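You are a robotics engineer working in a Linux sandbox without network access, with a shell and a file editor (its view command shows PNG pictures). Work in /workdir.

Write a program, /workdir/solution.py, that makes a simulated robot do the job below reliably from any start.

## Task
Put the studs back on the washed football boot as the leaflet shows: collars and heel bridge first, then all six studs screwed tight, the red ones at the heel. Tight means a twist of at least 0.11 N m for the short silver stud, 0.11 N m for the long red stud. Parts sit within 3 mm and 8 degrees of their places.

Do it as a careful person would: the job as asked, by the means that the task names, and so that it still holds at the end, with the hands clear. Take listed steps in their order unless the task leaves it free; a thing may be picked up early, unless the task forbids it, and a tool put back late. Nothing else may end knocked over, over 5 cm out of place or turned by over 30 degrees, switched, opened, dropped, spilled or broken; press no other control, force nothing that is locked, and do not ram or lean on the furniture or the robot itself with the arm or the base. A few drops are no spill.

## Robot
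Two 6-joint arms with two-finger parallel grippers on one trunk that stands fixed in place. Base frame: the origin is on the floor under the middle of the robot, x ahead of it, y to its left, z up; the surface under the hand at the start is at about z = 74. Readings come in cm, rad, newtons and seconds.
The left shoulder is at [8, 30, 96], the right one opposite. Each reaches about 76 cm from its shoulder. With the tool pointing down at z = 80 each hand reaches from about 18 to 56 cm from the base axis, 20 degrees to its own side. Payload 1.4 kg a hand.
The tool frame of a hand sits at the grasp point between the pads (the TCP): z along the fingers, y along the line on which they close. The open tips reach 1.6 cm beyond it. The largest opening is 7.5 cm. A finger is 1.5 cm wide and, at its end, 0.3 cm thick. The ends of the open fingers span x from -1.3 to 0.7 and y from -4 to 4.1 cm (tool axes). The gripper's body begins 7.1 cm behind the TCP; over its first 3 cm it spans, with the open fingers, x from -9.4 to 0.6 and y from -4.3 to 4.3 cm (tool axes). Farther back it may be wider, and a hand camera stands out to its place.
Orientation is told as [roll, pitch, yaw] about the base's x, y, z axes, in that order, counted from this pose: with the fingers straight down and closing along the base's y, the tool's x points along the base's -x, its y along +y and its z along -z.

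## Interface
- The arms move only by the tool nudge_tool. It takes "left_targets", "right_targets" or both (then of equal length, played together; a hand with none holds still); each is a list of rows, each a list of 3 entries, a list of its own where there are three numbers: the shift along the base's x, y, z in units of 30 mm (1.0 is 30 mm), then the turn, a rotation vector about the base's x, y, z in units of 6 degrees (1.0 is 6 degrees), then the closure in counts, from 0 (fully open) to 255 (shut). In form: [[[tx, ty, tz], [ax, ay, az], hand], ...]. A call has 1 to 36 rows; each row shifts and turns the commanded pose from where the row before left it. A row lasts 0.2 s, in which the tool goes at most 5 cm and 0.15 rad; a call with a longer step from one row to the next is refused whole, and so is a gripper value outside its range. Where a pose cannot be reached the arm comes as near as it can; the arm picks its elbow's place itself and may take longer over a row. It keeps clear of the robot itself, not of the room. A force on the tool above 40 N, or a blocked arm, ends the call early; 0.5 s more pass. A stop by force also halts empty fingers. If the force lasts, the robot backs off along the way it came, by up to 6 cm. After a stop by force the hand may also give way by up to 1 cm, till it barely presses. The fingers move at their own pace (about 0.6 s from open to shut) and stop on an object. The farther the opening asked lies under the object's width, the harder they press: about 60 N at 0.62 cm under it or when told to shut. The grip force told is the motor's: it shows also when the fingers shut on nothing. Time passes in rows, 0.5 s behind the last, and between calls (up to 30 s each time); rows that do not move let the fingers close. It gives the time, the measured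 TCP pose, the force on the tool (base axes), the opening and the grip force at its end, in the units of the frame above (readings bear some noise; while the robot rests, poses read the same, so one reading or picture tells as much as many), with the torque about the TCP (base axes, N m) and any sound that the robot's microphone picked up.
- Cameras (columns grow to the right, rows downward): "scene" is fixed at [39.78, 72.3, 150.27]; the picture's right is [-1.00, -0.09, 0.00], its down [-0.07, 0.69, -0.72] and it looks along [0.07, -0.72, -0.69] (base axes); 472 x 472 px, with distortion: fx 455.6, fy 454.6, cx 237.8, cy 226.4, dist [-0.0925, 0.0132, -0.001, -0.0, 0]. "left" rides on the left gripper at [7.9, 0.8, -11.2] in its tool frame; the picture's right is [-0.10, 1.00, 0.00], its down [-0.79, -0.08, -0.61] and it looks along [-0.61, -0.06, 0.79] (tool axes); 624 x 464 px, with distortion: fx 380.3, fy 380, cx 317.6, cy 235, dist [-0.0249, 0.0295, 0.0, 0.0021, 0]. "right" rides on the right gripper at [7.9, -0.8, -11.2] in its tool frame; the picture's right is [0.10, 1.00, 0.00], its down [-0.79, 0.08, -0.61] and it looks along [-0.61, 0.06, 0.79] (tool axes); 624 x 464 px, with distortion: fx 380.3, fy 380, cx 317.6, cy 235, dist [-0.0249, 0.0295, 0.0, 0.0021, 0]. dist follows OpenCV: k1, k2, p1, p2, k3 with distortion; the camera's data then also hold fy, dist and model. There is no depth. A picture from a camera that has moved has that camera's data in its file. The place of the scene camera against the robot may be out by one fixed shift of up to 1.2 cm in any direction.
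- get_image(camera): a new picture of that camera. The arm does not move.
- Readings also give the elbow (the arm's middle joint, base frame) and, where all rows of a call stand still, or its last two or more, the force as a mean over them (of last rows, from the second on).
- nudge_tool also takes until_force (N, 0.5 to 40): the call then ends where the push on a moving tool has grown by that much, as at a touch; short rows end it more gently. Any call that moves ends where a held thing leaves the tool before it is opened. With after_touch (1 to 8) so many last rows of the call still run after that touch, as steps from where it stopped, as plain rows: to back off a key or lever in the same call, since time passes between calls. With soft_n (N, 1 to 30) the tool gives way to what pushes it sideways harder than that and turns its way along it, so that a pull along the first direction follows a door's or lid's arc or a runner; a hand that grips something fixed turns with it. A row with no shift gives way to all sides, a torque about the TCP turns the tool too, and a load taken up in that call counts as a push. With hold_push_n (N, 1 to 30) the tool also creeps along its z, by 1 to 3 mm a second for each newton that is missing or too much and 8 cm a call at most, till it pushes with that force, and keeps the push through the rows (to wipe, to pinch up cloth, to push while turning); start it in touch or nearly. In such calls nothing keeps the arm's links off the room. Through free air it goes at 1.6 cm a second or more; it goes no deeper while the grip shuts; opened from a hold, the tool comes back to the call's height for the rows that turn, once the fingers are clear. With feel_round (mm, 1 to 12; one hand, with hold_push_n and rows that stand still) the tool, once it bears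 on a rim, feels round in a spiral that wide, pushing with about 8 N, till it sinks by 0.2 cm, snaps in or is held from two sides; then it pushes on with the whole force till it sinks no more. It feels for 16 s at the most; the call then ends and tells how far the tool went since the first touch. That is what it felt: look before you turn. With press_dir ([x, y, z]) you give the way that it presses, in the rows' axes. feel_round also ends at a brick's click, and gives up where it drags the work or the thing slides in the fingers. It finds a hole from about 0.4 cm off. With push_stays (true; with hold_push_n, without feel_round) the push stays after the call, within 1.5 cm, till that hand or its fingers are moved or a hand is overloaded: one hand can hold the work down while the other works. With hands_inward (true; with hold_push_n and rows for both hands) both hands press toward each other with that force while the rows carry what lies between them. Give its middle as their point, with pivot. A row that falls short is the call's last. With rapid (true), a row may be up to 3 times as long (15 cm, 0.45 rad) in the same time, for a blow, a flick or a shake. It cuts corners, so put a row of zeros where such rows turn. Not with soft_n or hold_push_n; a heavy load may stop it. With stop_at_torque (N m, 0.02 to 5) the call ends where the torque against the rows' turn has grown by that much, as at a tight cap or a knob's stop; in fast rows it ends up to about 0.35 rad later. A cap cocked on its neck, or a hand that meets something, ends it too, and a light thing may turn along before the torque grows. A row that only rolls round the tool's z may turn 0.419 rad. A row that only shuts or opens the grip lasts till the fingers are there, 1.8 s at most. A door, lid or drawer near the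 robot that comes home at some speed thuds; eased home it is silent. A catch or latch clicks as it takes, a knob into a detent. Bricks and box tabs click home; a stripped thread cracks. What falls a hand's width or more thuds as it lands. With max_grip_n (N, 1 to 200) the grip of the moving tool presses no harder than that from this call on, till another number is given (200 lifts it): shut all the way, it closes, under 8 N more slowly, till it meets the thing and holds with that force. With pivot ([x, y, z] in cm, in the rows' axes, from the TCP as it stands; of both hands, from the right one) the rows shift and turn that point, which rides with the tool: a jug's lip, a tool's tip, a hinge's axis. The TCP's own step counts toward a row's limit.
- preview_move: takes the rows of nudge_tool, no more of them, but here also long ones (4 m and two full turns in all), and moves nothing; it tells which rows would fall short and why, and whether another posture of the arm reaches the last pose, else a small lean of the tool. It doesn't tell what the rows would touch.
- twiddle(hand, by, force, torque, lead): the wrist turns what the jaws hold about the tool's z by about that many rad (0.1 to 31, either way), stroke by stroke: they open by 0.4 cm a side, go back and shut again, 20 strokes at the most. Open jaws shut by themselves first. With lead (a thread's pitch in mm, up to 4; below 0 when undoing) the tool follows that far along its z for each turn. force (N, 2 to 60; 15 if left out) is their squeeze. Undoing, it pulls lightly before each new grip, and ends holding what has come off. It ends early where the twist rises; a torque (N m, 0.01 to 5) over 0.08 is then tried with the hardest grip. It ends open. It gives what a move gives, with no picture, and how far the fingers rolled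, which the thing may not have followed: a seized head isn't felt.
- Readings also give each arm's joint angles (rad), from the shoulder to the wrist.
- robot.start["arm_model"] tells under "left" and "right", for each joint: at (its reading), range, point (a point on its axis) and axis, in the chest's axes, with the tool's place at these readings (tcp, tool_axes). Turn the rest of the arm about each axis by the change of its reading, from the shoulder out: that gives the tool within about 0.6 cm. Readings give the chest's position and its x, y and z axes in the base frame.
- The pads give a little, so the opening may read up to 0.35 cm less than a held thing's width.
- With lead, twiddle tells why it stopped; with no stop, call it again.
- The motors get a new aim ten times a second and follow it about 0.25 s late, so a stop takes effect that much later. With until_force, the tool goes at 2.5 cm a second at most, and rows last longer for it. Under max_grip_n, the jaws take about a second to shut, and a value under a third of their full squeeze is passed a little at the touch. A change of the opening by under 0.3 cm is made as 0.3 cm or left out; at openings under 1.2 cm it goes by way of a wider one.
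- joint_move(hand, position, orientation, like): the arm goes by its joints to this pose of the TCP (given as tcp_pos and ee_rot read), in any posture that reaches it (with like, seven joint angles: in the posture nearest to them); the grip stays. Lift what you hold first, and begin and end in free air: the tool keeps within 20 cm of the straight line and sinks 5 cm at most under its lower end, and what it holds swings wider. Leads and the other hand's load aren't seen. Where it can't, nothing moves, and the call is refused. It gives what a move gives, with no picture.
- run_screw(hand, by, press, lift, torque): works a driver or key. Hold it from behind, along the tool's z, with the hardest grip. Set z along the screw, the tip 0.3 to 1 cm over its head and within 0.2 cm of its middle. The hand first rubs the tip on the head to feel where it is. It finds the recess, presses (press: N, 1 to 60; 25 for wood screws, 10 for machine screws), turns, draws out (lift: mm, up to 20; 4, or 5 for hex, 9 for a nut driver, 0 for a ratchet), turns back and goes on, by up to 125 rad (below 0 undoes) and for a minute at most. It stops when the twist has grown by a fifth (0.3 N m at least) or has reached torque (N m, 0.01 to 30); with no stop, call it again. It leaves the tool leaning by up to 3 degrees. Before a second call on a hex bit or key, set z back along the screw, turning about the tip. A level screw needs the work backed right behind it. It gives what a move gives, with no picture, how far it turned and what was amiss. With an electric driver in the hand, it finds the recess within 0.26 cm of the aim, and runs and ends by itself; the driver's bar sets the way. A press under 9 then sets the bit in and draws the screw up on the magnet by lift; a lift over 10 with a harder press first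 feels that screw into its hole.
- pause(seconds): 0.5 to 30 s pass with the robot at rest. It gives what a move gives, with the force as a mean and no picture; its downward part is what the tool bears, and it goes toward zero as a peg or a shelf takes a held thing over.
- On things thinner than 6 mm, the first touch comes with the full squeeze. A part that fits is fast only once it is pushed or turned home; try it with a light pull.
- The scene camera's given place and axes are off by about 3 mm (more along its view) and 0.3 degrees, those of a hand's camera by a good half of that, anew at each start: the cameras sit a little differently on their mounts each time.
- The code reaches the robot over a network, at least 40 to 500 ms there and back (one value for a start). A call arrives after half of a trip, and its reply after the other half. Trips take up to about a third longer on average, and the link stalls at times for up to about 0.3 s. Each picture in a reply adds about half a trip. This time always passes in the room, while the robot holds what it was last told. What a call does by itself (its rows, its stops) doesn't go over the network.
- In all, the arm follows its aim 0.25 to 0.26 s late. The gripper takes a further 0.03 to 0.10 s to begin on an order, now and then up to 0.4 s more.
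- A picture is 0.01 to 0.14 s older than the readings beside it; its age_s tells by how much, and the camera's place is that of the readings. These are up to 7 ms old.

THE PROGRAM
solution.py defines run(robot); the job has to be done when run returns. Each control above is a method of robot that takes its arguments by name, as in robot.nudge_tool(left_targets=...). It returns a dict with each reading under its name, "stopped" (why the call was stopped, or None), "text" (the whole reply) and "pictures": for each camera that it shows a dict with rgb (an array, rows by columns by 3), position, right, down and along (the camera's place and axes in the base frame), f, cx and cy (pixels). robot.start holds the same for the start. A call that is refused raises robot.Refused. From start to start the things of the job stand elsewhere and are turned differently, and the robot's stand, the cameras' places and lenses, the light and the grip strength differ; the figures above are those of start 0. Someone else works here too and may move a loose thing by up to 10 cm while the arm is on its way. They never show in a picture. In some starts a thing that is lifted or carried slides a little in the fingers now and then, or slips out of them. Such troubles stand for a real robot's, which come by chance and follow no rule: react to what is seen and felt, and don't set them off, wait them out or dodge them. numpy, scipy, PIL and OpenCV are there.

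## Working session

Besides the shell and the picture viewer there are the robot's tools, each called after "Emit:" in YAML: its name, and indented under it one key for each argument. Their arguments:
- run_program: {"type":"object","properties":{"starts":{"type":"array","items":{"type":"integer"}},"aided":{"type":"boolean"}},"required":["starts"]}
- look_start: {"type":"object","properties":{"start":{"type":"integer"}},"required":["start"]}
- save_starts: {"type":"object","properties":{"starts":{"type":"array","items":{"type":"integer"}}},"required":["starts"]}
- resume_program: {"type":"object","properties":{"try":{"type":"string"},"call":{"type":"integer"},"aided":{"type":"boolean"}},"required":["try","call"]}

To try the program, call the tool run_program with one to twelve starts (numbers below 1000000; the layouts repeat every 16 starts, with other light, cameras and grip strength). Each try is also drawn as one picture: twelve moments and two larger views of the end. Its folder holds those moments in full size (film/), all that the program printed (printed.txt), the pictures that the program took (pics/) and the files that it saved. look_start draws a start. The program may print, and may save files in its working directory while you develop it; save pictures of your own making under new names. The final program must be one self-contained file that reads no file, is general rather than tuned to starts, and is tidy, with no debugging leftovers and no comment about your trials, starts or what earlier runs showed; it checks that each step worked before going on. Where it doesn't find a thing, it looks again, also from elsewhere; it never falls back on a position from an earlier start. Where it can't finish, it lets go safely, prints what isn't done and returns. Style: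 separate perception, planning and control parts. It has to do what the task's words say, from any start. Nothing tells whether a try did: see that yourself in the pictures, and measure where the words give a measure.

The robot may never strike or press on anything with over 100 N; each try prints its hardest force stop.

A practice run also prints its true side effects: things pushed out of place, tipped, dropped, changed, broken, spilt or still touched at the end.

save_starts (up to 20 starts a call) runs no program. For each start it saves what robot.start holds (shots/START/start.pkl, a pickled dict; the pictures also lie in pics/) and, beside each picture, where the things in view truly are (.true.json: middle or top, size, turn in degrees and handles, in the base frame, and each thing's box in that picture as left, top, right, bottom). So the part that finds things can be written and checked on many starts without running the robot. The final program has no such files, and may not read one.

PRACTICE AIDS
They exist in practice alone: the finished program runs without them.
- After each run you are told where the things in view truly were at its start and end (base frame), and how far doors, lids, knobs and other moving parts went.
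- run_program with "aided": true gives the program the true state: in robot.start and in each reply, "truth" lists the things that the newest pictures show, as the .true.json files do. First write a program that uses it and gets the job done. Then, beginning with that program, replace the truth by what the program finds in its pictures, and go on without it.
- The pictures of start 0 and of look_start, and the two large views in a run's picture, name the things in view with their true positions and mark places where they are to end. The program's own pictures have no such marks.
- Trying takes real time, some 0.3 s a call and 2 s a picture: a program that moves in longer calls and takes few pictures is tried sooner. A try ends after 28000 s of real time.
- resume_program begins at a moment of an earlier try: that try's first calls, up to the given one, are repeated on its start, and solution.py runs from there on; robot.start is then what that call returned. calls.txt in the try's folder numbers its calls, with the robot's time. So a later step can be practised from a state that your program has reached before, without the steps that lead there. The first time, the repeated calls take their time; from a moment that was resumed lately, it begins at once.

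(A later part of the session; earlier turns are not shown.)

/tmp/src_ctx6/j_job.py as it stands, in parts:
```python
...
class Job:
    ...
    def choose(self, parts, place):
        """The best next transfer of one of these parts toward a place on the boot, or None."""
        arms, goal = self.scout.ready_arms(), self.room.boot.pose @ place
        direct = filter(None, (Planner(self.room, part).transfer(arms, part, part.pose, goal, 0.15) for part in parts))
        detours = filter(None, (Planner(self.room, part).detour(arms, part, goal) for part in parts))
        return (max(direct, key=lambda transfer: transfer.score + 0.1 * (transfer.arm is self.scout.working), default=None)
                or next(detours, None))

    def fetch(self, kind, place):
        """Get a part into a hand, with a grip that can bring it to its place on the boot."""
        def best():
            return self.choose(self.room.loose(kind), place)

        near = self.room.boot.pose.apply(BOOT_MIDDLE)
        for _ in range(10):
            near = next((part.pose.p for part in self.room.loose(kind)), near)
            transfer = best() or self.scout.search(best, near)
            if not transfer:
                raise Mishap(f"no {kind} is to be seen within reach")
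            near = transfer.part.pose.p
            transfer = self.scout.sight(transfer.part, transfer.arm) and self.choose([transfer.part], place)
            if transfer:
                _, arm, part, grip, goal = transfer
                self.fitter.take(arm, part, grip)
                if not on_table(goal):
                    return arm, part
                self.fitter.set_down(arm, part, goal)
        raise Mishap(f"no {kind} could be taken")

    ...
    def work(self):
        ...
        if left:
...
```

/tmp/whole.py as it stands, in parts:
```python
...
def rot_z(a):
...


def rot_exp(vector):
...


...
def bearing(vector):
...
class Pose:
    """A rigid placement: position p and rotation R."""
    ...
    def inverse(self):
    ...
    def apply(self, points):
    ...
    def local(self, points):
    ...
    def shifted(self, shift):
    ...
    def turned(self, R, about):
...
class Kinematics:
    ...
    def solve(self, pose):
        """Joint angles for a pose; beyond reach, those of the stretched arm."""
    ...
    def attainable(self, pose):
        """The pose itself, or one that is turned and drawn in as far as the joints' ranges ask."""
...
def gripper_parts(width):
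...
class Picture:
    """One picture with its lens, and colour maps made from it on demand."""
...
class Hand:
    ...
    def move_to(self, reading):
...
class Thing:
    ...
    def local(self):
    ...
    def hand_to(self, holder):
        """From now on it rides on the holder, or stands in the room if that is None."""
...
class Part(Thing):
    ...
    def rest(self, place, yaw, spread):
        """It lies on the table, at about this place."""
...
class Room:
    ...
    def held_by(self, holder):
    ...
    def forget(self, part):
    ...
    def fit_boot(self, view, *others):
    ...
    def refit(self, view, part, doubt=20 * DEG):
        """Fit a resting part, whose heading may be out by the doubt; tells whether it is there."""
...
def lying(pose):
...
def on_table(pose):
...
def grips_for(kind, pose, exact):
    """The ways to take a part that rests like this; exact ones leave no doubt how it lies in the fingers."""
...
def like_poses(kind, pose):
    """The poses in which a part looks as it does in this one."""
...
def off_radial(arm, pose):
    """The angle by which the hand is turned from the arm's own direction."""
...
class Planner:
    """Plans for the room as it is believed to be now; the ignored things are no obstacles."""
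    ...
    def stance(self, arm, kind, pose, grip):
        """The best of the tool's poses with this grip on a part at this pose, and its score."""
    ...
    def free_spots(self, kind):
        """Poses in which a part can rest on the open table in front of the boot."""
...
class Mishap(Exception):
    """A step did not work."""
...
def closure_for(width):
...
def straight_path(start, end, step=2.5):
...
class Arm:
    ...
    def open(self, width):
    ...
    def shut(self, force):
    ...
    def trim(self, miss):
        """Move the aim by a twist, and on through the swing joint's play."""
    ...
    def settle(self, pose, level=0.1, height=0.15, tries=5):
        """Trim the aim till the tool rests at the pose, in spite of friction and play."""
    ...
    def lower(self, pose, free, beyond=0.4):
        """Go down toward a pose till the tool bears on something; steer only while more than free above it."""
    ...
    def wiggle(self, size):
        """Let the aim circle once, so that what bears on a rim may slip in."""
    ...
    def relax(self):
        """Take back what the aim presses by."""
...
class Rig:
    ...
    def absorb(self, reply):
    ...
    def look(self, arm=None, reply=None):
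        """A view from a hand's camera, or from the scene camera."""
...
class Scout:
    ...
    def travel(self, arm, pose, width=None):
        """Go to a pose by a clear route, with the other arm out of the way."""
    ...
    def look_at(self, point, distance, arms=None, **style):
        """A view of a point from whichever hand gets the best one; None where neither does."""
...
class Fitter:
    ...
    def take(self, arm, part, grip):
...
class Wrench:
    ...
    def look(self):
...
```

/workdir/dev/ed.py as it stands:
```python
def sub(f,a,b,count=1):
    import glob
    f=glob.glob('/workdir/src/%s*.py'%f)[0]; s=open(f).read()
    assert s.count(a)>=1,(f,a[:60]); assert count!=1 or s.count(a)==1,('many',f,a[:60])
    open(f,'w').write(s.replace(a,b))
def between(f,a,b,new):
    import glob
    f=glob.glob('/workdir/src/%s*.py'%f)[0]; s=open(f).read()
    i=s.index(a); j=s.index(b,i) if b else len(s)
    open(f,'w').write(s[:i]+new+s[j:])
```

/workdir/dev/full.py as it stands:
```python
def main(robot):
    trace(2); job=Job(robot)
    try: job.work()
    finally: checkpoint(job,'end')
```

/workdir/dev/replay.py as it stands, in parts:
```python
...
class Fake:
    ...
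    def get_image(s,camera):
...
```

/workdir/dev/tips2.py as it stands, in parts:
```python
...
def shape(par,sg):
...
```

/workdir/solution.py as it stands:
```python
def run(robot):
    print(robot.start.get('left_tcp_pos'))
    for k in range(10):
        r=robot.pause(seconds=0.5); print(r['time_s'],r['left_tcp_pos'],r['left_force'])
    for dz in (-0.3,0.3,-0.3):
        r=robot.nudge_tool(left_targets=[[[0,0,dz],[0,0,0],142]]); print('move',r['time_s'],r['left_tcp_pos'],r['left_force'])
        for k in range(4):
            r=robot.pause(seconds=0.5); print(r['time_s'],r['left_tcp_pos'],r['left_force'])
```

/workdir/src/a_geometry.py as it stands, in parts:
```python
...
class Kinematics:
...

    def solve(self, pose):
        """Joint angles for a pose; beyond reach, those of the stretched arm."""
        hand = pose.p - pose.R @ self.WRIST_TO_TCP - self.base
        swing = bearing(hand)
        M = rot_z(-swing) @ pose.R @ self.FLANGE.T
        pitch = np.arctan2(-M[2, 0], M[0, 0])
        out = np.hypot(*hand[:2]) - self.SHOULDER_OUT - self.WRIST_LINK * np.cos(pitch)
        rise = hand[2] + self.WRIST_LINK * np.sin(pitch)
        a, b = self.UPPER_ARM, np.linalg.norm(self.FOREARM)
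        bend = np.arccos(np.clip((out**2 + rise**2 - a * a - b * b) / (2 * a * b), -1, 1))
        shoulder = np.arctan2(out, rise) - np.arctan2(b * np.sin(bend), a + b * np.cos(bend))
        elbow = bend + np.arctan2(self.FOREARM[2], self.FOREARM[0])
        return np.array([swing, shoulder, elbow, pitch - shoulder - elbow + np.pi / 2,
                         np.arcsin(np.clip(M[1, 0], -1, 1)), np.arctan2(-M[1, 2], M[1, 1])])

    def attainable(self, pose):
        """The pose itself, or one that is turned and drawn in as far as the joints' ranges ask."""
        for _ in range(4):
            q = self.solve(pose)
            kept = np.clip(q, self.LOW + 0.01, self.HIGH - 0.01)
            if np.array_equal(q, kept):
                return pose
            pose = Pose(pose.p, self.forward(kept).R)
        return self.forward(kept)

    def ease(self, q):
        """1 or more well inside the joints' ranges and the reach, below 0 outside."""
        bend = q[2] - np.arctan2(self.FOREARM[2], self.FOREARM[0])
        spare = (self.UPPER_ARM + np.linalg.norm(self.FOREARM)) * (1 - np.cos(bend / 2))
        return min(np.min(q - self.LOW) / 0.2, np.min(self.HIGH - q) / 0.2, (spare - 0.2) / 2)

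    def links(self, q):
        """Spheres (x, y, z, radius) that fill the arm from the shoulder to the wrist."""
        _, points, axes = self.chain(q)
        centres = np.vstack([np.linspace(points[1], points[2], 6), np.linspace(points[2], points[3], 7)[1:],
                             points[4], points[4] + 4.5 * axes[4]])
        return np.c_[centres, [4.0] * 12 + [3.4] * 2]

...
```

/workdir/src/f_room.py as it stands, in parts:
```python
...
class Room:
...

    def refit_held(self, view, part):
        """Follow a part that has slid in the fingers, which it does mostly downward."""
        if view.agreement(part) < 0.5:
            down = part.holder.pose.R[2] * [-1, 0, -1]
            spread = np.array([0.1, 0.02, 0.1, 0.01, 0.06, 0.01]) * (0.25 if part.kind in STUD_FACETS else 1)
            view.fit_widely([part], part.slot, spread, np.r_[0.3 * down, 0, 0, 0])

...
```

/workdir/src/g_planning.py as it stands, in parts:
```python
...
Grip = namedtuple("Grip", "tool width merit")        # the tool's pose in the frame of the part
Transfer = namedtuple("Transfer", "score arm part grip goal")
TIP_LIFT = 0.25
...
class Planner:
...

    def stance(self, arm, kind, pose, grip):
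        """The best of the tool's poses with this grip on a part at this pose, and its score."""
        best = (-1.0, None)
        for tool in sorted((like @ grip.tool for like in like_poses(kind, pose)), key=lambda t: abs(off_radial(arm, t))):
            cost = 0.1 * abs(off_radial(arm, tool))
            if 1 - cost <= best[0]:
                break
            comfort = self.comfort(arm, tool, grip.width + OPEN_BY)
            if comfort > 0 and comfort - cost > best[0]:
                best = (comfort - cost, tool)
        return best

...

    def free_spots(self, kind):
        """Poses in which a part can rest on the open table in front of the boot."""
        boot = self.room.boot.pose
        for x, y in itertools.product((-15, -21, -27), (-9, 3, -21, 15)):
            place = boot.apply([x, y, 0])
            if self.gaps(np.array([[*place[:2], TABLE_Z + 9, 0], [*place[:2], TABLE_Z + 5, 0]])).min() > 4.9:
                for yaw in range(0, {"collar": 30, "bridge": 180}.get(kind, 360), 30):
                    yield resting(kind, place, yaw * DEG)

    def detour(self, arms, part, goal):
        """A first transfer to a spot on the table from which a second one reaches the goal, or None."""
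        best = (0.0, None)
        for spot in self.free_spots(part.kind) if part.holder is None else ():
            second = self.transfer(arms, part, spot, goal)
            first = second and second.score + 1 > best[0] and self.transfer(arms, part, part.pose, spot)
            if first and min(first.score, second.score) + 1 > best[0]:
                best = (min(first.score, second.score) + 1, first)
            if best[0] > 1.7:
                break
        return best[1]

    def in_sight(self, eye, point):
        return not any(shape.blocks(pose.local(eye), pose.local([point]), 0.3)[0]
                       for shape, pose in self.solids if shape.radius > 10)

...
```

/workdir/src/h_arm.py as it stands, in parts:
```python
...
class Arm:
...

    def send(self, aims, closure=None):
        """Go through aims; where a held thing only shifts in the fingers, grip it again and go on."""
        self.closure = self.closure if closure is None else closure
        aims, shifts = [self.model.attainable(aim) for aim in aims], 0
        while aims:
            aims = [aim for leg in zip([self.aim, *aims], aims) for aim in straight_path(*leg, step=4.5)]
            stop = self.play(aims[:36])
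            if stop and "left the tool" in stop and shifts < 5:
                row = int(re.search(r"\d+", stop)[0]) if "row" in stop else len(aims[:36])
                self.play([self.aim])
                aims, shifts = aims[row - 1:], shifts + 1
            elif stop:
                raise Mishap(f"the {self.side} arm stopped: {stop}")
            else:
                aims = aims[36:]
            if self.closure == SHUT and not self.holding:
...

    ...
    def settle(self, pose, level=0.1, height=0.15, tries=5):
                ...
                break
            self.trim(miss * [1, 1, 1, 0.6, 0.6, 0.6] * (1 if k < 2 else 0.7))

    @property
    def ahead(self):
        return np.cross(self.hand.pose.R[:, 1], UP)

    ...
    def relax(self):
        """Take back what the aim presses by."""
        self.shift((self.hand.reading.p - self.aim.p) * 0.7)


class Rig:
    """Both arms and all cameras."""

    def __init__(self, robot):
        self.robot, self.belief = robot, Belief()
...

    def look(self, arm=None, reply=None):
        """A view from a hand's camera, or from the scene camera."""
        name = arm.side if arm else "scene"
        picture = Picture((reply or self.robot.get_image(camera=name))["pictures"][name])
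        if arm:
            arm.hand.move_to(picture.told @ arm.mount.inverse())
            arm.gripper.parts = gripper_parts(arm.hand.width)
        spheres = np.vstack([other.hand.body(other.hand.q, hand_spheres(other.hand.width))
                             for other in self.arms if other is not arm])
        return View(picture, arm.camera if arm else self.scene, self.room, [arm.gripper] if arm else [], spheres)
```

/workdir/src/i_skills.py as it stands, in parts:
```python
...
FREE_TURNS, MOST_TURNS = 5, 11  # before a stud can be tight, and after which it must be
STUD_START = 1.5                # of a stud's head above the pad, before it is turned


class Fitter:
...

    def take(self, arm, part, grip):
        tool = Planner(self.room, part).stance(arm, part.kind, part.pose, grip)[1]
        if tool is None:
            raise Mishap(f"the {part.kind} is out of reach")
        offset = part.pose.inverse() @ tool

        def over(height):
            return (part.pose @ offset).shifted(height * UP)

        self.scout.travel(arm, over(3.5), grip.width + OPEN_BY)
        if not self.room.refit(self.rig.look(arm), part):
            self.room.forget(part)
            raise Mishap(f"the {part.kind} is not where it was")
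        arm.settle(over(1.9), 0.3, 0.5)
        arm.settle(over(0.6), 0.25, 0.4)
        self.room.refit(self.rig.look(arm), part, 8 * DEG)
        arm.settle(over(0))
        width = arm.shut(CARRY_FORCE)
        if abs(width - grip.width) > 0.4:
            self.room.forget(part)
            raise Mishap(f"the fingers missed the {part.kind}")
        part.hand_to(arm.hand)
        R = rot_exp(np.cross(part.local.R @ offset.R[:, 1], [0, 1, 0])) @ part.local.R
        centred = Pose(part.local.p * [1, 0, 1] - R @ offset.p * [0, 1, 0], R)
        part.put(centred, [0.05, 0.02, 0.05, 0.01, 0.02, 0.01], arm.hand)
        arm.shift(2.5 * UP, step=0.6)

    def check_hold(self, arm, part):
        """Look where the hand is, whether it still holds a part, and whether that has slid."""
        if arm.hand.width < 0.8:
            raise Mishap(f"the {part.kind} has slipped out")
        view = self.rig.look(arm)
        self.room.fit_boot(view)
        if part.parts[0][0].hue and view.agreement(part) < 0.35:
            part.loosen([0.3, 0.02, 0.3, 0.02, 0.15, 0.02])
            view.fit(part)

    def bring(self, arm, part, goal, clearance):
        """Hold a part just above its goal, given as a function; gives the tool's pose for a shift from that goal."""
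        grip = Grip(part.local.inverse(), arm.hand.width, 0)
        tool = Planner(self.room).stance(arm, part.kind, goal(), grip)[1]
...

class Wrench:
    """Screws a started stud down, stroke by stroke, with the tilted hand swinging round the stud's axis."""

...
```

```bash
cd /workdir/dev; cat > /tmp/e.py <<'EOF'
from ed import *
# kinematics
sub('a','''    def solve(self, pose):
        """Joint angles for a pose; beyond reach, those of the stretched arm."""''','''    def solve(self, pose, least_bend=0.0):
        """Joint angles for a pose; beyond reach, those of the arm stretched toward it."""''')
sub('a','''        bend = np.arccos(np.clip((out**2 + rise**2 - a * a - b * b) / (2 * a * b), -1, 1))''',
'''        bend = np.arccos(np.clip((out**2 + rise**2 - a * a - b * b) / (2 * a * b), -1, np.cos(least_bend)))''')
between('a','    def attainable','    def links','''    def attainable(self, pose):
        """The pose itself, or one that is drawn in and turned as far as the reach and the joints' ranges ask."""
        for _ in range(4):
            q = self.solve(pose, least_bend=0.15)
            kept = np.clip(q, self.LOW + 0.01, self.HIGH - 0.01)
            if np.array_equal(q, kept):
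                break
            pose = Pose(pose.p, self.forward(kept).R)
        return self.forward(kept)

    def spare_reach(self, q):
        bend = q[2] - np.arctan2(self.FOREARM[2], self.FOREARM[0])
        return (self.UPPER_ARM + np.linalg.norm(self.FOREARM)) * (1 - np.cos(bend / 2))

    def ease(self, q):
        """1 or more well inside the joints' ranges and the reach, below 0 outside."""
        return min(np.min(q - self.LOW) / 0.2, np.min(self.HIGH - q) / 0.2, (self.spare_reach(q) - 0.2) / 2)

''')
# planning
sub('g','''Transfer = namedtuple''','''Stance = namedtuple("Stance", "score tool way")      # the way leads up from the tool's pose
Transfer = namedtuple''')
between('g','    def stance','    def free_spots','''    def stance(self, arm, kind, pose, grip, taking=False):
        """The best way to hold a part at a pose with this grip; from the table it may be taken at a slant."""
        best = Stance(0.0, None, UP)
        tools = sorted((like @ grip.tool for like in like_poses(kind, pose)), key=lambda tool: abs(off_radial(arm, tool)))
        for tool, slant in itertools.product(tools, (0, 1) if taking and on_table(pose) else (0,)):
            cost, comfort = 0.1 * (abs(off_radial(arm, tool)) + slant), 1.0
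            way = UP - slant * np.cross(tool.R[:, 1], UP)
            for height, leeway in ((0, 1), (3.5, 2), (1.7, 2)):
                if comfort - cost > best.score:
                    comfort = min(comfort, leeway * self.comfort(arm, tool.shifted(height * way), grip.width + OPEN_BY))
            if comfort - cost > best.score:
                best = Stance(comfort - cost, tool, way)
        return best

    def transfer(self, arms, part, start, goal, least=0.0):
        """The best way to bring a part from one pose to another with one grip, or None."""
        best, grips = None, grips_for(part.kind, start, exact=not on_table(goal))
        for arm, grip in itertools.product(arms, sorted(grips, key=lambda grip: -grip.merit)):
            score = 1.0
            for pose in (start, goal):
                if score + grip.merit > (best.score if best else -1) and score > least:
                    score = min(score, self.stance(arm, part.kind, pose, grip, pose is start).score)
            if score > least and score + grip.merit > (best.score if best else -1):
                best = Transfer(score + grip.merit, arm, part, grip, goal)
        return best

''')
between('g','    def detour','    def in_sight','''    def detour(self, arms, part, goal):
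        """A first transfer to a spot on the table from which a second one reaches the goal, or None."""
        best = Transfer(-1.0, None, part, None, None)
        for spot in self.free_spots(part.kind) if part.holder is None else ():
            second = self.transfer(arms, part, spot, goal)
            first = second and second.score > best.score and self.transfer(arms, part, part.pose, spot)
            if first and min(first.score, second.score) > best.score:
                best = first._replace(score=min(first.score, second.score))
            if best.score > 0.7:
                break
        return best if best.arm else None

''')
# arm
sub('h','''            aims = [aim for leg in zip([self.aim, *aims], aims) for aim in straight_path(*leg, step=4.5)]
''','''            aims = [aim for leg in zip([self.aim, *aims], aims) for aim in straight_path(*leg, self.pace(leg[1]))]
''')
sub('h','''    def send(self, aims''','''    def pace(self, aim):
        """The longest step of a row; a stretched arm goes slowly, or it would ring."""
        return np.clip(0.6 * self.model.spare_reach(self.model.solve(aim)), 0.5, 4.5)

    def send(self, aims''')
sub('h','''            self.trim(miss * [1, 1, 1, 0.6, 0.6, 0.6] * (1 if k < 2 else 0.7))
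''','''            self.trim(miss * [1, 1, 1, 0.6, 0.6, 0.6] * (1 if k < 2 else 0.7))
            if np.linalg.norm(self.hand.reading.p - self.aim.p) > 2.2:
                self.relax()
                raise Mishap(f"something is in the way of the {self.side} hand")
''')
between('h','    def look(self, arm=None','        spheres = np.vstack([other','''    def look(self, arm=None, reply=None):
        """A view from a hand's camera, taken once it is at rest, or from the scene camera."""
        name = arm.side if arm else "scene"
        picture = Picture((reply or self.robot.get_image(camera=name))["pictures"][name])
        if arm and np.linalg.norm(picture.told.p - (arm.hand.reading @ arm.mount).p) > 0.3:
            self.absorb(self.robot.pause(seconds=1.0))
            picture = Picture(self.robot.get_image(camera=name)["pictures"][name])
        if arm:
            arm.hand.move_to(picture.told @ arm.mount.inverse())
            arm.gripper.parts = gripper_parts(arm.hand.width)
''')
# skills
between('i','    def take(self','class Wrench','''    def take(self, arm, part, grip):
        _, tool, way = Planner(self.room, part).stance(arm, part.kind, part.pose, grip, taking=True)
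        if tool is None:
            raise Mishap(f"the {part.kind} is out of reach")
        offset = part.pose.inverse() @ tool

        def over(height):
            return (part.pose @ offset).shifted(height * way)

        self.scout.travel(arm, over(3.5), grip.width + OPEN_BY)
        if not self.room.refit(self.rig.look(arm), part):
            self.room.forget(part)
            raise Mishap(f"the {part.kind} is not where it was")
        arm.settle(over(1.9), 0.3, 0.5)
        arm.settle(over(0.6), 0.25, 0.4)
        self.room.refit(self.rig.look(arm), part, 8 * DEG)
        arm.settle(over(0))
        width = arm.shut(CARRY_FORCE)
        if abs(width - grip.width) > 0.4:
            self.room.forget(part)
            raise Mishap(f"the fingers missed the {part.kind}")
        doubt = [0.15 if lying(part.pose) else 0.05, 0.02, 0.05, 0.01, 0.02, 0.01]
        part.hand_to(arm.hand)
        R = rot_exp(np.cross(part.local.R @ offset.R[:, 1], [0, 1, 0])) @ part.local.R
        part.put(Pose(part.local.p * [1, 0, 1] - R @ offset.p * [0, 1, 0], R), doubt, arm.hand)
        arm.shift(2.5 * way, step=0.6)

    def check_hold(self, arm, part):
        """Look where the hand is, whether it still holds a part, and whether that has slid."""
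        if arm.hand.width < 0.8:
            raise Mishap(f"the {part.kind} has slipped out")
        view = self.rig.look(arm)
        self.room.fit_boot(view)
        self.room.refit_held(view, part)

    def bring(self, arm, part, goal, clearance):
        """Hold a part just above its goal, given as a function; gives the tool's pose for a shift from that goal."""
        grip = Grip(part.local.inverse(), arm.hand.width, 0)
        tool = Planner(self.room).stance(arm, part.kind, goal(), grip).tool
        if tool is None:
            raise Mishap(f"the place for the {part.kind} is out of reach")
        turn = rot_z(bearing((goal().inverse() @ tool @ part.local).R[:, 0]))

        def over(shift):
            return (goal() @ Pose(R=turn)).shifted(shift) @ part.local.inverse()

        self.scout.travel(arm, over((clearance + 3) * UP))
        self.check_hold(arm, part)
        arm.settle(over((clearance + 0.8) * UP), 0.2, 0.3)
        self.check_hold(arm, part)
        return over

    def press_home(self, arm, part, over, clearance):
        """Lower a part onto its goal; where it lands on a rim, wiggle it, and then try beside it."""
        def is_home(within):
            self.check_hold(arm, part)
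            return arm.hand.pose.p[2] - over(shift).p[2] < within

        for forward, left in ((0, 0), (-0.3, 0), (0.3, 0), (0, 0.25), (0, -0.25), (-0.6, 0), (0.6, 0)):
            shift = forward * arm.ahead + left * np.cross(UP, arm.ahead)
            arm.settle(over(shift + (clearance + 0.4) * UP), 0.1, 0.3)
            arm.lower(over(shift), clearance + 0.1)
            if is_home(0.2):
                return
            arm.wiggle(0.4)
            arm.lower(over(shift), 9)
            if is_home(0.3):
                return
            arm.relax()
            arm.shift(0.8 * UP)
        raise Mishap(f"the {part.kind} does not go home")

    def set_down(self, arm, part, spot):
        over = self.bring(arm, part, lambda: spot.shifted(SET_DOWN_GAP * UP), 0.0)
        arm.lower(over(-SET_DOWN_GAP * UP), 0.3, beyond=1.0)
        part.rest(part.pose.p, bearing(spot.R[:, 1]) - np.pi / 2, 0.4)
        arm.let_go()

    def free_hand(self, arm):
        """Get a hand empty and into free air; what it still holds is laid on the table."""
        if not arm.holding:
            for part in self.room.held_by(arm.hand):
                self.room.forget(part)
        elif not self.room.held_by(arm.hand):
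            arm.open(arm.hand.width + OPEN_BY)
        arm.send([arm.aim.shifted(3 * UP)], arm.closure if arm.holding else closure_for(max(arm.hand.width, 1.0)))
        for part in self.room.held_by(arm.hand):
            planner, grip = Planner(self.room), Grip(part.local.inverse(), arm.hand.width, 0)
            spots = list(planner.free_spots(part.kind))
            if part.kind in STUD_FACETS:
                spots += [Pose([*spot.p[:2], TABLE_Z + SHANK_LENGTH]) for spot in spots[::12]]
            scores = [planner.stance(arm, part.kind, spot.shifted(SET_DOWN_GAP * UP), grip).score for spot in spots]
            self.set_down(arm, part, spots[np.argmax(scores)])

    def seat(self, arm, part, place):
        """Put a collar or the bridge on its sockets."""
        boot = self.room.boot
        over = self.bring(arm, part, lambda: boot.pose @ place, 0.5)
        self.press_home(arm, part, over, 0.5)
        part.put(place, [0.3] * 3 + [0.02] * 3, boot)
        arm.let_go()
        view = part.kind == "bridge" and self.scout.look_at(part.middle, 20, [arm], turn=-40 * DEG, tilt=25 * DEG)
        if not self.room.sits_at(view or self.rig.look(arm), part, place):
            self.room.forget(part)
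            raise Mishap(f"the {part.kind} does not sit right")
        part.put(place, [0.03, 0.03, 0.02, 0, 0, 0], boot)

    def start_stud(self, arm, part, socket):
        """Set a stud into its socket and give it a first twist."""
        boot = self.room.boot
        place = Pose(socket + STUD_START * UP)
        over = self.bring(arm, part, lambda: boot.pose @ place, 0.6)
        self.press_home(arm, part, over, 0.6)
        part.put(place, [0.03, 0.03, 0.2, 0, 0, 0], boot)
        arm.relax()
        axis, planner, aims = boot.pose.apply(socket), Planner(self.room, part), []
        arm.shift(-0.25 * UP)
        for k in range(1, 13):
            turn = rot_z(-5 * k * DEG)
            if planner.comfort(arm, arm.hand.pose.turned(turn, axis), SCREW_OPENING) < 0.6:
                break
            aims.append(arm.aim.turned(turn, axis + arm.hand.reading.p - arm.hand.pose.p))
        arm.send(aims)
        arm.let_go()


''')
sub('i','''STUD_START = 1.5                # of a stud's head above the pad, before it is turned
''','''STUD_START = 1.5                # of a stud's head above the pad, before it is turned
SET_DOWN_GAP = 0.4              # from here a part is lowered onto the table by feel
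''')
sub('h','''        self.shift((self.hand.reading.p - self.aim.p) * 0.7)
''','''        self.shift((self.hand.reading.p - self.aim.p) * 0.7)

    def let_go(self):
        self.relax()
        self.open(self.hand.width + OPEN_BY)
        self.shift(3 * UP, step=1.0)
''')
sub('f','''    def refit_held(''','''    def sits_at(self, view, part, place):
        """Whether a collar or the bridge shows at a place on the boot; a miss along the line of sight tells nothing."""
        if not self.fit_boot(view)[part]:
            return False
        centres = np.array([offset.apply(shape.middle) for shape, offset in part.parts])
        seen, wanted = part.pose.apply(centres), (self.boot.pose @ place).apply(centres)
        sight = seen - view.camera.pose.p
        return np.all(np.linalg.norm(np.cross(seen - wanted, sight), axis=1) < 0.27 * np.linalg.norm(sight, axis=1))

    def refit_held(''')
between('j','        direct = filter','    def fetch','''        transfers = (Planner(self.room, part).transfer(arms, part, part.pose, goal, 0.15) for part in parts)
        direct = max(filter(None, transfers), key=lambda it: it.score + 0.1 * (it.arm is self.scout.working), default=None)
        if direct and direct.score > 0.5:
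            return direct
        detour = next(filter(None, (Planner(self.room, part).detour(arms, part, goal) for part in parts)), None)
        return detour if detour and (not direct or detour.score > direct.score + 0.25) else direct

''')
open('/workdir/src/j_job.py','a').write('''

def run(robot):
    Job(robot).work()
''')
EOF
PYTHONPATH=. python /tmp/e.py; cd ..; dev/build.sh full.py; python -m pyflakes solution.py 2>&1 | head; grep -n "let_go\|\.loosen\|stance(" src/*.py; cat dev/res.py
```

```text
python3.13: No module named pyflakes
src/b_models.py:51:    def distance(self, points):
src/d_belief.py:28:        self.loosen(slot, spread)
src/d_belief.py:90:            self.belief.loosen(self.drift, self.DRIFT * np.sqrt(1 - kept**2))
src/d_belief.py:156:        self.belief.loosen(self.slot, spread)
src/d_belief.py:265:        self.belief.loosen(slot, *spreads)
src/f_room.py:15:        self.parts = (HELD_SHAPES if isinstance(holder, Hand) else SHAPES)[self.kind]
src/g_planning.py:70:        things = [thing for thing in room.things() if not isinstance(thing.holder, Hand)]
src/g_planning.py:81:                gaps[near] = np.minimum(gaps[near], shape.distance(local[near]))
src/g_planning.py:96:    def stance(self, arm, kind, pose, grip, taking=False):
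src/g_planning.py:117:                    score = min(score, self.stance(arm, part.kind, pose, grip, pose is start).score)
src/h_arm.py:147:    def let_go(self):
src/i_skills.py:139:        _, tool, way = Planner(self.room, part).stance(arm, part.kind, part.pose, grip, taking=True)
src/i_skills.py:176:        tool = Planner(self.room).stance(arm, part.kind, goal(), grip).tool
src/i_skills.py:214:        arm.let_go()
src/i_skills.py:229:            scores = [planner.stance(arm, part.kind, spot.shifted(SET_DOWN_GAP * UP), grip).score for spot in spots]
src/i_skills.py:238:        arm.let_go()
src/i_skills.py:261:        arm.let_go()
def main(robot):
    trace(2); job=restore(robot,RUN,CALL)
    try: job.work()
    finally: checkpoint(job,'end')
```

Emit:
run_program:
  starts: [97,101,102,99,96,103,100,105]
  aided: true

```text
start 97: the program ran to its end; ended at 475 s after 352 calls; force stops 0; side effects: none; picture: runs/029_start97/film.png
truly, at the start (base frame, cm): yellow stud collar middle [34.6, 35.1, 74.5], turned 16.0 degrees; yellow stud collar middle [38.7, 49.1, 74.5], turned -49.0 degrees; yellow stud collar middle [53.6, 34.7, 74.5], turned -128.0 degrees; yellow stud collar middle [54.5, 27.7, 74.5], turned -51.0 degrees; white heel bridge middle [77.0, 37.6, 74.5], turned -70.0 degrees; short silver stud middle [50.0, -5.5, 74.7], turned 152.0 degrees; short silver stud middle [40.9, -18.1, 76.0], turned -62.0 degrees; short silver stud middle [44.4, -12.7, 76.0], turned -45.0 degrees; short silver stud middle [45.3, -17.2, 76.0], turned -28.0 degrees; long red stud middle [48.8, -11.9, 76.3], turned -11.0 degrees; long red stud middle [49.7, -16.4, 76.3], turned 6.0 degrees; stud block middle [44.8, -15.0, 75.0], turned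 -79.0 degrees
truly, at the end (base frame, cm): yellow stud collar middle [47.7, 2.8, 90.8], turned -126.0 degrees; yellow stud collar middle [52.4, 3.0, 89.8], turned -167.0 degrees; yellow stud collar middle [52.9, 9.0, 89.8], turned 10.0 degrees; white heel bridge middle [77.0, 37.6, 74.5], turned -70.0 degrees; short silver stud middle [50.0, -5.5, 74.7], turned 152.0 degrees; short silver stud middle [40.9, -18.1, 76.0], turned -62.0 degrees; short silver stud middle [44.4, -12.7, 76.0], turned -45.0 degrees; short silver stud middle [45.3, -17.2, 76.0], turned -28.0 degrees; long red stud middle [48.8, -11.9, 76.3], turned -11.0 degrees; long red stud middle [49.7, -16.4, 76.3], turned 6.0 degrees
Trouble: the collar does not sit right.
Trouble: the collar does not go home.
Trouble: the collar does not sit right.
Trouble: no collar is to be seen within reach.
Not done: 2 x collar, 1 x bridge, 4 x silver stud, 2 x red stud
END calls 352 time 475.1 cpu 30

start 101: the program ran to its end; ended at 194 s after 138 calls; force stops 0; side effects: none; picture: runs/029_start101/film.png
truly, at the start (base frame, cm): yellow stud collar middle [28.2, 4.3, 74.5], turned 68.0 degrees; yellow stud collar middle [33.8, 23.0, 74.5], turned -116.0 degrees; yellow stud collar middle [61.6, 7.5, 74.5], turned 49.0 degrees; yellow stud collar middle [44.3, 23.0, 74.5], turned -73.0 degrees; white heel bridge middle [61.6, 15.1, 74.5], turned 30.0 degrees; short silver stud middle [38.9, -21.3, 76.0], turned -92.0 degrees; short silver stud middle [51.6, -31.6, 74.7], turned 78.0 degrees; short silver stud middle [43.4, -21.5, 76.0], turned -58.0 degrees; short silver stud middle [43.2, -26.1, 76.0], turned -41.0 degrees; long red stud middle [47.9, -21.7, 76.3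], turned -24.0 degrees; long red stud middle [47.7, -26.3, 76.3], turned -7.0 degrees; stud block middle [43.3, -23.8, 75.0], turned -92.0 degrees
truly, at the end (base frame, cm): yellow stud collar middle [60.0, -13.2, 74.5], turned 35.0 degrees; yellow stud collar middle [54.4, -11.5, 89.3], turned -172.0 degrees; yellow stud collar middle [61.6, 7.5, 74.5], turned 49.0 degrees; yellow stud collar middle [44.3, 23.0, 74.5], turned -73.0 degrees; white heel bridge middle [61.6, 15.1, 74.5], turned 30.0 degrees; short silver stud middle [38.9, -21.3, 76.0], turned -92.0 degrees; short silver stud middle [51.6, -31.6, 74.7], turned 78.0 degrees; short silver stud middle [43.4, -21.5, 76.0], turned -58.0 degrees; short silver stud middle [43.2, -26.1, 76.0], turned -41.0 degrees; long red stud middle [47.9, -21.7, 76.3], turned -24.0 degrees; long red stud middle [47.7, -26.3, 76.3], turned -7.0 degrees; stud block middle [43.3, -23.8, 75.0], turned -92.0 degrees
Trouble: something is in the way of the right hand.
Trouble: the collar does not sit right.
Trouble: the collar is not where it was.
Trouble: the collar does not sit right.
Not done: 4 x collar, 1 x bridge, 4 x silver stud, 2 x red stud
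END calls 138 time 193.6 cpu 14

start 102: the program ran to its end; ended at 419 s after 306 calls; force stops 0; side effects: none; picture: runs/029_start102/film.png
truly, at the start (base frame, cm): yellow stud collar middle [19.6, 41.0, 74.5], turned 69.0 degrees; yellow stud collar middle [42.5, 50.3, 74.5], turned -122.0 degrees; yellow stud collar middle [33.2, 63.3, 74.5], turned -70.0 degrees; white heel bridge middle [29.9, 46.2, 74.5], turned -156.0 degrees; short silver stud middle [55.7, 16.3, 76.0], turned -69.0 degrees; short silver stud middle [57.3, 12.0, 76.0], turned -52.0 degrees; short silver stud middle [59.9, 17.9, 76.0], turned -35.0 degrees; short silver stud middle [61.5, 13.6, 76.0], turned -18.0 degrees; long red stud middle [64.1, 19.5, 76.3], turned -1.0 degrees; long red stud middle [65.7, 15.2, 76.3], turned 16.0 degrees; stud block middle [60.7, 15.7, 75.0], turned -69.0 degrees; leaflet middle [56.7, 59.0, 87.3], turned -42.0 degrees; black drip cup middle [61.2, -63.6, 75.0], turned -140.0 degrees
truly, at the end (base frame, cm): yellow stud collar middle [34.2, 5.8, 74.5], turned -31.0 degrees; yellow stud collar middle [48.7, 33.2, 89.8], turned -23.0 degrees; yellow stud collar middle [57.7, 33.1, 74.5], turned 37.0 degrees; yellow stud collar middle [52.7, 28.6, 89.8], turned -151.0 degrees; white heel bridge middle [29.9, 46.2, 74.5], turned -156.0 degrees; short silver stud middle [55.7, 16.3, 76.0], turned -69.0 degrees; short silver stud middle [57.3, 12.0, 76.0], turned -52.0 degrees; short silver stud middle [59.9, 17.9, 76.0], turned -35.0 degrees; short silver stud middle [61.5, 13.6, 76.0], turned -18.0 degrees; long red stud middle [64.1, 19.5, 76.3], turned -1.0 degrees; long red stud middle [65.7, 15.2, 76.3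], turned 16.0 degrees; leaflet middle [56.7, 59.0, 87.3], turned -42.0 degrees
Trouble: the collar does not sit right.
Trouble: the collar does not go home.
Trouble: the collar does not sit right.
Trouble: something is in the way of the left hand.
Not done: 3 x collar, 1 x bridge, 4 x silver stud, 2 x red stud
END calls 306 time 418.5 cpu 27

start 99: the program ran to its end; ended at 473 s after 329 calls; force stops 0; side effects: none; picture: runs/029_start99/film.png
truly, at the start (base frame, cm): yellow stud collar middle [34.0, -16.4, 74.5], turned -95.0 degrees; yellow stud collar middle [45.8, -10.2, 74.5], turned 93.0 degrees; yellow stud collar middle [62.0, -13.3, 74.5], turned 42.0 degrees; yellow stud collar middle [58.6, 2.3, 74.5], turned -158.0 degrees; white heel bridge middle [51.0, -4.9, 74.5], turned -99.0 degrees; short silver stud middle [48.8, -43.9, 76.0], turned -106.0 degrees; short silver stud middle [47.5, -48.4, 76.0], turned -89.0 degrees; short silver stud middle [53.1, -45.2, 76.0], turned -72.0 degrees; short silver stud middle [51.8, -49.6, 76.0], turned -55.0 degrees; long red stud middle [57.4, -46.5, 76.3], turned -38.0 degrees; long red stud middle [56.1, -50.9, 76.3], turned -21.0 degrees; stud block middle [52.5, -47.4, 75.0], turned -106.0 degrees
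truly, at the end (base frame, cm): yellow stud collar middle [48.0, -37.0, 90.8], turned -139.0 degrees; yellow stud collar middle [52.4, -37.0, 89.8], turned 94.0 degrees; yellow stud collar middle [52.8, -31.1, 89.8], turned 67.0 degrees; yellow stud collar middle [48.1, -37.0, 89.8], turned 160.0 degrees; white heel bridge middle [51.0, -4.9, 74.5], turned -99.0 degrees; short silver stud middle [48.8, -43.9, 76.0], turned -106.0 degrees; short silver stud middle [47.5, -48.4, 76.0], turned -89.0 degrees; short silver stud middle [53.1, -45.2, 76.0], turned -72.0 degrees; short silver stud middle [51.8, -49.6, 76.0], turned -55.0 degrees; long red stud middle [57.4, -46.5, 76.3], turned -38.0 degrees; long red stud middle [56.1, -50.9, 76.3], turned -21.0 degrees; stud block middle [52.5, -47.4, 75.0], turned -106.0 degrees
Trouble: the collar does not sit right.
Trouble: the collar does not go home.
Trouble: the collar does not sit right.
Trouble: no collar is to be seen within reach.
Not done: 2 x collar, 1 x bridge, 4 x silver stud, 2 x red stud
END calls 329 time 472.4 cpu 28

start 96: the program ran to its end; ended at 485 s after 339 calls; force stops 0; side effects: none; picture: runs/029_start96/film.png
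truly, at the start (base frame, cm): yellow stud collar middle [52.4, 26.4, 74.5], turned 75.0 degrees; yellow stud collar middle [57.7, 38.1, 74.5], turned 165.0 degrees; yellow stud collar middle [44.5, 16.1, 74.5], turned 145.0 degrees; yellow stud collar middle [62.6, 16.6, 74.5], turned -84.0 degrees; white heel bridge middle [73.0, 19.2, 74.5], turned 116.0 degrees; short silver stud middle [42.3, -24.1, 76.0], turned -95.0 degrees; short silver stud middle [41.8, -28.7, 76.0], turned -78.0 degrees; short silver stud middle [46.7, -24.5, 76.0], turned -61.0 degrees; short silver stud middle [46.3, -29.1, 76.0], turned -44.0 degrees; long red stud middle [51.2, -25.0, 76.3], turned -27.0 degrees; long red stud middle [50.8, -29.5, 76.3], turned -10.0 degrees; stud block middle [46.5, -26.8, 75.0], turned -95.0 degrees
truly, at the end (base frame, cm): yellow stud collar middle [40.5, 9.7, 74.5], turned 47.0 degrees; yellow stud collar middle [57.8, -6.0, 89.8], turned 139.0 degrees; yellow stud collar middle [57.4, -12.1, 89.8], turned 116.0 degrees; yellow stud collar middle [58.0, -6.2, 90.8], turned -107.0 degrees; white heel bridge middle [73.0, 19.2, 74.5], turned 116.0 degrees; short silver stud middle [42.3, -24.1, 76.0], turned -95.0 degrees; short silver stud middle [41.8, -28.7, 76.0], turned -78.0 degrees; short silver stud middle [46.7, -24.5, 76.0], turned -61.0 degrees; short silver stud middle [46.3, -29.1, 76.0], turned -44.0 degrees; long red stud middle [51.2, -25.0, 76.3], turned -27.0 degrees; long red stud middle [50.8, -29.5, 76.3], turned -10.0 degrees; stud block middle [46.5, -26.8, 75.0], turned -95.0 degrees
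Trouble: the collar does not sit right.
Trouble: the collar does not go home.
Trouble: the collar does not sit right.
Trouble: something is in the way of the left hand.
Not done: 3 x collar, 1 x bridge, 4 x silver stud, 2 x red stud
END calls 339 time 484.6 cpu 22

start 103: the program ran to its end; ended at 245 s after 181 calls; force stops 0; side effects: none; picture: runs/029_start103/film.png
truly, at the start (base frame, cm): yellow stud collar middle [35.1, 13.7, 74.5], turned 6.0 degrees; yellow stud collar middle [43.5, 17.8, 74.5], turned -135.0 degrees; yellow stud collar middle [51.5, 9.0, 74.5], turned -157.0 degrees; yellow stud collar middle [37.5, 19.4, 74.5], turned -68.0 degrees; white heel bridge middle [62.3, 16.4, 74.5], turned -170.0 degrees; short silver stud middle [43.4, -38.6, 76.0], turned -59.0 degrees; short silver stud middle [45.7, -42.6, 76.0], turned -42.0 degrees; short silver stud middle [47.2, -36.4, 76.0], turned -25.0 degrees; short silver stud middle [49.6, -40.3, 76.0], turned -8.0 degrees; long red stud middle [51.1, -34.1, 76.3], turned 9.0 degrees; long red stud middle [53.5, -38.0, 76.3], turned 26.0 degrees; stud block middle [48.4, -38.3, 75.0], turned -59.0 degrees
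truly, at the end (base frame, cm): yellow stud collar middle [52.4, -17.0, 89.8], turned -27.0 degrees; yellow stud collar middle [52.8, -11.0, 89.8], turned -168.0 degrees; yellow stud collar middle [40.9, -19.8, 74.5], turned -145.0 degrees; yellow stud collar middle [53.0, -11.2, 90.8], turned -110.0 degrees; white heel bridge middle [62.3, 16.4, 74.5], turned -170.0 degrees; short silver stud middle [43.4, -38.6, 76.0], turned -59.0 degrees; short silver stud middle [45.7, -42.6, 76.0], turned -42.0 degrees; short silver stud middle [47.2, -36.4, 76.0], turned -25.0 degrees; short silver stud middle [49.6, -40.3, 76.0], turned -8.0 degrees; long red stud middle [51.1, -34.1, 76.3], turned 9.0 degrees; long red stud middle [53.5, -38.0, 76.3], turned 26.0 degrees; stud block middle [48.4, -38.3, 75.0], turned -59.0 degrees
Trouble: the collar does not sit right.
Trouble: the collar does not sit right.
Trouble: something is in the way of the left hand.
Trouble: the collar is not where it was.
Not done: 3 x collar, 1 x bridge, 4 x silver stud, 2 x red stud
END calls 181 time 244.9 cpu 20

start 100: the program ran to its end; ended at 595 s after 406 calls; force stops 0; side effects: none; picture: runs/029_start100/film.png
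truly, at the start (base frame, cm): yellow stud collar middle [47.4, 27.5, 74.5], turned -7.0 degrees; yellow stud collar middle [47.4, 41.1, 74.5], turned 165.0 degrees; yellow stud collar middle [58.6, 17.7, 74.5], turned 42.0 degrees; yellow stud collar middle [51.7, 31.7, 74.5], turned -17.0 degrees; white heel bridge middle [65.3, 30.9, 74.5], turned 5.0 degrees; short silver stud middle [35.9, -18.5, 76.0], turned -71.0 degrees; short silver stud middle [37.4, -22.9, 76.0], turned -54.0 degrees; short silver stud middle [40.2, -17.1, 76.0], turned -37.0 degrees; short silver stud middle [41.7, -21.4, 76.0], turned -20.0 degrees; long red stud middle [44.4, -15.6, 76.3], turned -3.0 degrees; long red stud middle [45.9, -19.9, 76.3], turned 14.0 degrees; stud block middle [40.9, -19.2, 75.0], turned -71.0 degrees; leaflet middle [77.8, -7.2, 87.3], turned -86.0 degrees
truly, at the end (base frame, cm): yellow stud collar middle [52.4, -7.0, 89.8], turned -39.0 degrees; yellow stud collar middle [52.9, -1.0, 89.8], turned 118.0 degrees; yellow stud collar middle [29.1, -9.1, 74.5], turned 28.0 degrees; yellow stud collar middle [49.0, 1.3, 89.5], turned 156.0 degrees; white heel bridge middle [65.3, 30.9, 74.5], turned 5.0 degrees; short silver stud middle [35.9, -18.5, 76.0], turned -71.0 degrees; short silver stud middle [37.4, -22.9, 76.0], turned -54.0 degrees; short silver stud middle [40.2, -17.1, 76.0], turned -37.0 degrees; short silver stud middle [41.7, -21.4, 76.0], turned -20.0 degrees; long red stud middle [44.4, -15.6, 76.3], turned -3.0 degrees; long red stud middle [45.9, -19.9, 76.3], turned 14.0 degrees; stud block middle [40.9, -19.2, 75.0], turned -71.0 degrees
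Trouble: the collar does not sit right.
Trouble: the collar does not sit right.
Trouble: the collar does not go home.
Trouble: the collar does not go home.
Not done: 3 x collar, 1 x bridge, 4 x silver stud, 2 x red stud
END calls 406 time 593.9 cpu 23

start 105: the program ran to its end; ended at 346 s after 261 calls; force stops 0; side effects: none; picture: runs/029_start105/film.png
truly, at the start (base frame, cm): yellow stud collar middle [55.9, 29.4, 74.5], turned 89.0 degrees; yellow stud collar middle [50.0, 43.9, 74.5], turned 97.0 degrees; yellow stud collar middle [62.4, 25.1, 74.5], turned 43.0 degrees; yellow stud collar middle [52.0, 31.0, 74.5], turned -163.0 degrees; white heel bridge middle [67.0, 39.3, 74.5], turned 174.0 degrees; short silver stud middle [40.2, -14.7, 76.0], turned -79.0 degrees; short silver stud middle [41.1, -19.2, 76.0], turned -62.0 degrees; short silver stud middle [44.6, -13.8, 76.0], turned -45.0 degrees; short silver stud middle [45.5, -18.4, 76.0], turned -28.0 degrees; long red stud middle [49.0, -13.0, 76.3], turned -11.0 degrees; long red stud middle [49.9, -17.5, 76.3], turned 6.0 degrees; stud block middle [45.0, -16.1, 75.0], turned -79.0 degrees
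truly, at the end (base frame, cm): yellow stud collar middle [57.9, 4.0, 89.8], turned 60.0 degrees; yellow stud collar middle [58.2, 4.1, 90.8], turned 51.0 degrees; yellow stud collar middle [34.9, 19.5, 74.5], turned 24.0 degrees; yellow stud collar middle [57.4, -2.0, 89.8], turned 163.0 degrees; white heel bridge middle [67.0, 39.3, 74.5], turned 174.0 degrees; short silver stud middle [40.2, -14.7, 76.0], turned -79.0 degrees; short silver stud middle [41.1, -19.2, 76.0], turned -62.0 degrees; short silver stud middle [44.6, -13.8, 76.0], turned -45.0 degrees; short silver stud middle [45.5, -18.4, 76.0], turned -28.0 degrees; long red stud middle [49.0, -13.0, 76.3], turned -11.0 degrees; long red stud middle [49.9, -17.5, 76.3], turned 6.0 degrees; black drip cup middle [-1.7, -73.3, 75.0], turned 175.0 degrees
Trouble: the collar does not sit right.
Trouble: the collar does not sit right.
Trouble: something is in the way of the left hand.
Trouble: something is in the way of the left hand.
Not done: 3 x collar, 1 x bridge, 4 x silver stud, 2 x red stud
END calls 261 time 345.9 cpu 17
```

```bash
cd /workdir/runs; head -70 029_start105/trace.txt | cut -c1-190; echo; head -50 029_start101/trace.txt | tail -28 | cut -c1-190
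```

```text
0  fit da1.00 da1.00
0  fit da1.00 da0.94
0  fit br1.00 br1.00 br1.00 br1.00 br1.00
0  fit wo1.00
0 study [54.46 17.02 89.29] leaf 0.98 [ 44.44 -16.04  74.  ] [('sil', 40, -15), ('sil', 40, -19), ('sil', 44, -14), ('sil', 45, -18), ('red', 48, -13), ('red', 49, -17), ('col', 49, 44), ('b
5  fit br1.00 br1.00 br1.00 br1.00 br1.00 br1.00
5  fit wo0.97
5 study [54.23 16.91 89.26] leaf 0.98 [ 44.37 -16.23  74.  ] [('sil', 40, -15), ('sil', 40, -19), ('sil', 44, -14), ('sil', 45, -18), ('red', 48, -13), ('red', 49, -18), ('col', 49, 44), ('b
5  route r 1 [ 44.44   0.97 101.28] y38 t30
7  fit da1.00 da0.94
7  fit br1.00 br1.00 br0.64 br1.00 br0.92 br1.00
7  route r 1 [46.29  5.81 96.4 ] y18 t40
9  fit da1.00 da1.00
9  fit br1.00 br1.00 br1.00 br1.00 br1.00 br1.00
9  route r 1 [51.84 -0.32 96.39] y78 t40
11  fit da1.00
11  fit br0.93 br0.89 br0.89 br1.00 br1.00 br0.75
11  route r 1 [ 17.47 -46.38 100.  ] y-55 t4
12  route l 1 [ 45.71  10.52 103.13] y-25 t20
14  fit da1.00
14  fit br1.00 br1.00 br1.00 br1.00 br0.92 br1.00
14  route l 1 [50.35 14.35 96.41] y-65 t40
16  fit da1.00 da0.82
16  fit br1.00 br1.00 br0.92 br1.00 br1.00 br0.83
16  route l 1 [46.81  4.44 96.41] y15 t40
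18  fit da0.89 da1.00
18  fit br0.94 br0.89 br1.00 br1.00 br1.00 br1.00
18  route l 1 [ 17.47  46.38 100.  ] y55 t4
20  fit br1.00 br1.00 br1.00 br1.00 br1.00 br1.00
20  fit wo1.00
20 study [54.45 16.91 89.22] leaf 0.98 [ 44.7  -16.28  74.  ] [('sil', 40, -15), ('sil', 41, -19), ('sil', 44, -14), ('sil', 45, -19), ('red', 49, -13), ('red', 50, -18), ('col', 49, 44), ('
20 CHECKPOINT Step(kind='collar', socket=array([  2.5, -18.8,   0. ])) t=48
20 choose 0.97 left collar [51.31 30.94 74.  ] grip [51.81 30.55 75.83] y-218 t40 to [56.96 -1.89 89.22]
20  route l 1 [46.17 29.98 87.3 ] y1 t10
22  fit co1.00
22  refit True collar [51.22 31.23 74.  ] h-175
22 choose 0.97 left collar [51.22 31.23 74.  ] grip [51.85 31.29 75.83] y-175 t40 to [56.92 -1.87 89.27]
22  route l 1 [50.59 31.18 79.33] y5 t40
24  fit co1.00
24  refit True collar [51.22 31.24 74.  ] h-175
27  fit co0.89
27  refit True collar [51.23 31.26 74.  ] h-175
29  shut l p [50.73 31.1  75.89] lag [0.17 0.   0.3 ] F [-1.6 -0.2  1.1] w 1.98
30 took 1.98 [ 0.12 -0.   -0.03]
30  route l 2 [56.44 -1.54 94.85] y-30 t40
33  fit br0.88 br0.90 br0.87
33  agree 0.34
33  fit co0.72
36  fit br0.93 br0.87 br0.77
36  agree 0.66
46 lowered [ 0.19  0.02 -0.17] l p [56.54 -1.55 91.24] lag [ 0.21 -0.24  0.88] F [ 2.9 -2.6  4. ] w 1.98
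47  fit br1.00 br0.86 br0.74
47  agree 0.69
51  fit br0.90 br0.88 | co1.00
51 seated [56.9  -1.83 89.45] ([57.4, -2.0, 89.8], 163.0, 0)
51 CHECKPOINT Step(kind='collar', socket=array([  2.9, -12.8,   0. ])) t=82
51 choose 0.99 left collar [55.   29.72 74.  ] grip [55.45 29.69 75.89] y-184 t33 to [57.29  4.17 89.45]
51  route l 3 [47.86 31.45 86.21] y-20 t20
55  fit co1.00
55  refit True collar [55.14 29.6  74.  ] h-200
55 choose 0.99 left collar [55.14 29.6  74.  ] grip [55.56 29.44 75.89] y-200 t33 to [57.28  4.19 89.46]
55  route l 2 [54.69 29.6  79.39] y-0 t33
58  fit co1.00
58  refit True collar [55.08 29.77 74.  ] h-200
61  fit co1.00
61  refit True collar [55.07 29.7  74.  ] h-200
64  shut l p [54.73 29.67 75.91] lag [0.12 0.11 0.2 ] F [0.6 0.2 0.6] w 2.03
65 took 2.03 [ 0.12 -0.   -0.05]
65  route l 2 [56.95  4.33 94.87] y-30 t33
68  fit br0.92 br0.87 | co1.00

16  fit br1.00 br1.00 br1.00 br0.92 br0.92 br0.83
16  route l 1 [42.26 -4.39 96.4 ] y3 t40
18  fit da1.00 da1.00
18  fit br1.00 br1.00 br0.88 br0.85 br1.00 br1.00
18  route l 1 [ 17.47  46.38 100.  ] y55 t4
20  fit br1.00 br1.00 br1.00 br1.00 br1.00 br1.00
20  fit wo0.92
20 study [50.48  6.52 89.28] leaf 0.99 [ 43.97 -24.    74.  ] [('col', 29, 4), ('col', 34, 23), ('col', 45, 23), ('red', 48, -26), ('red', 49, -22), ('sil', 44, -26), ('sil', 44, -22), ('sil
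20 CHECKPOINT Step(kind='collar', socket=array([  2.5, -18.8,   0. ])) t=44
20 choose 1.00 right collar [28.73  3.94 74.  ] grip [28.55  3.53 75.89] y66 t33 to [ 52.92 -12.28  89.28]
20  route r 1 [25.25 -0.06 87.28] y56 t10
22  fit co1.00
22  refit True collar [28.15  4.59 74.  ] h53
22 choose 0.99 right collar [28.15  4.59 74.  ] grip [27.89  4.24 75.89] y53 t33 to [ 52.93 -12.27  89.24]
22  route r 2 [27.95  4.19 79.39] y63 t33
25  fit 
25  fit co0.69
25  refit True collar [27.98  4.35 74.  ] h53
29  fit co0.50
29  refit True collar [27.79  4.15 74.  ] h53
35 MISHAP something is in the way of the right hand  
36  route r 2 [ 17.47 -46.38 100.  ] y-55 t4
39  fit br1.00 br1.00 br1.00 br1.00 br1.00 br1.00
39  fit wo0.92
39 study [50.71  6.42 88.77] leaf 0.98 [ 44.08 -24.35  74.  ] [('col', 29, 3), ('col', 34, 22), ('col', 45, 22), ('red', 49, -27), ('red', 49, -22), ('sil', 44, -27), ('sil', 44, -22), ('sil
39 CHECKPOINT Step(kind='collar', socket=array([  2.5, -18.8,   0. ])) t=69
39 choose 1.00 right collar [28.83  3.47 74.  ] grip [28.66  3.06 75.89] y67 t33 to [ 53.21 -12.38  88.77]
39  route r 1 [25.32 -0.5  87.28] y56 t10
```

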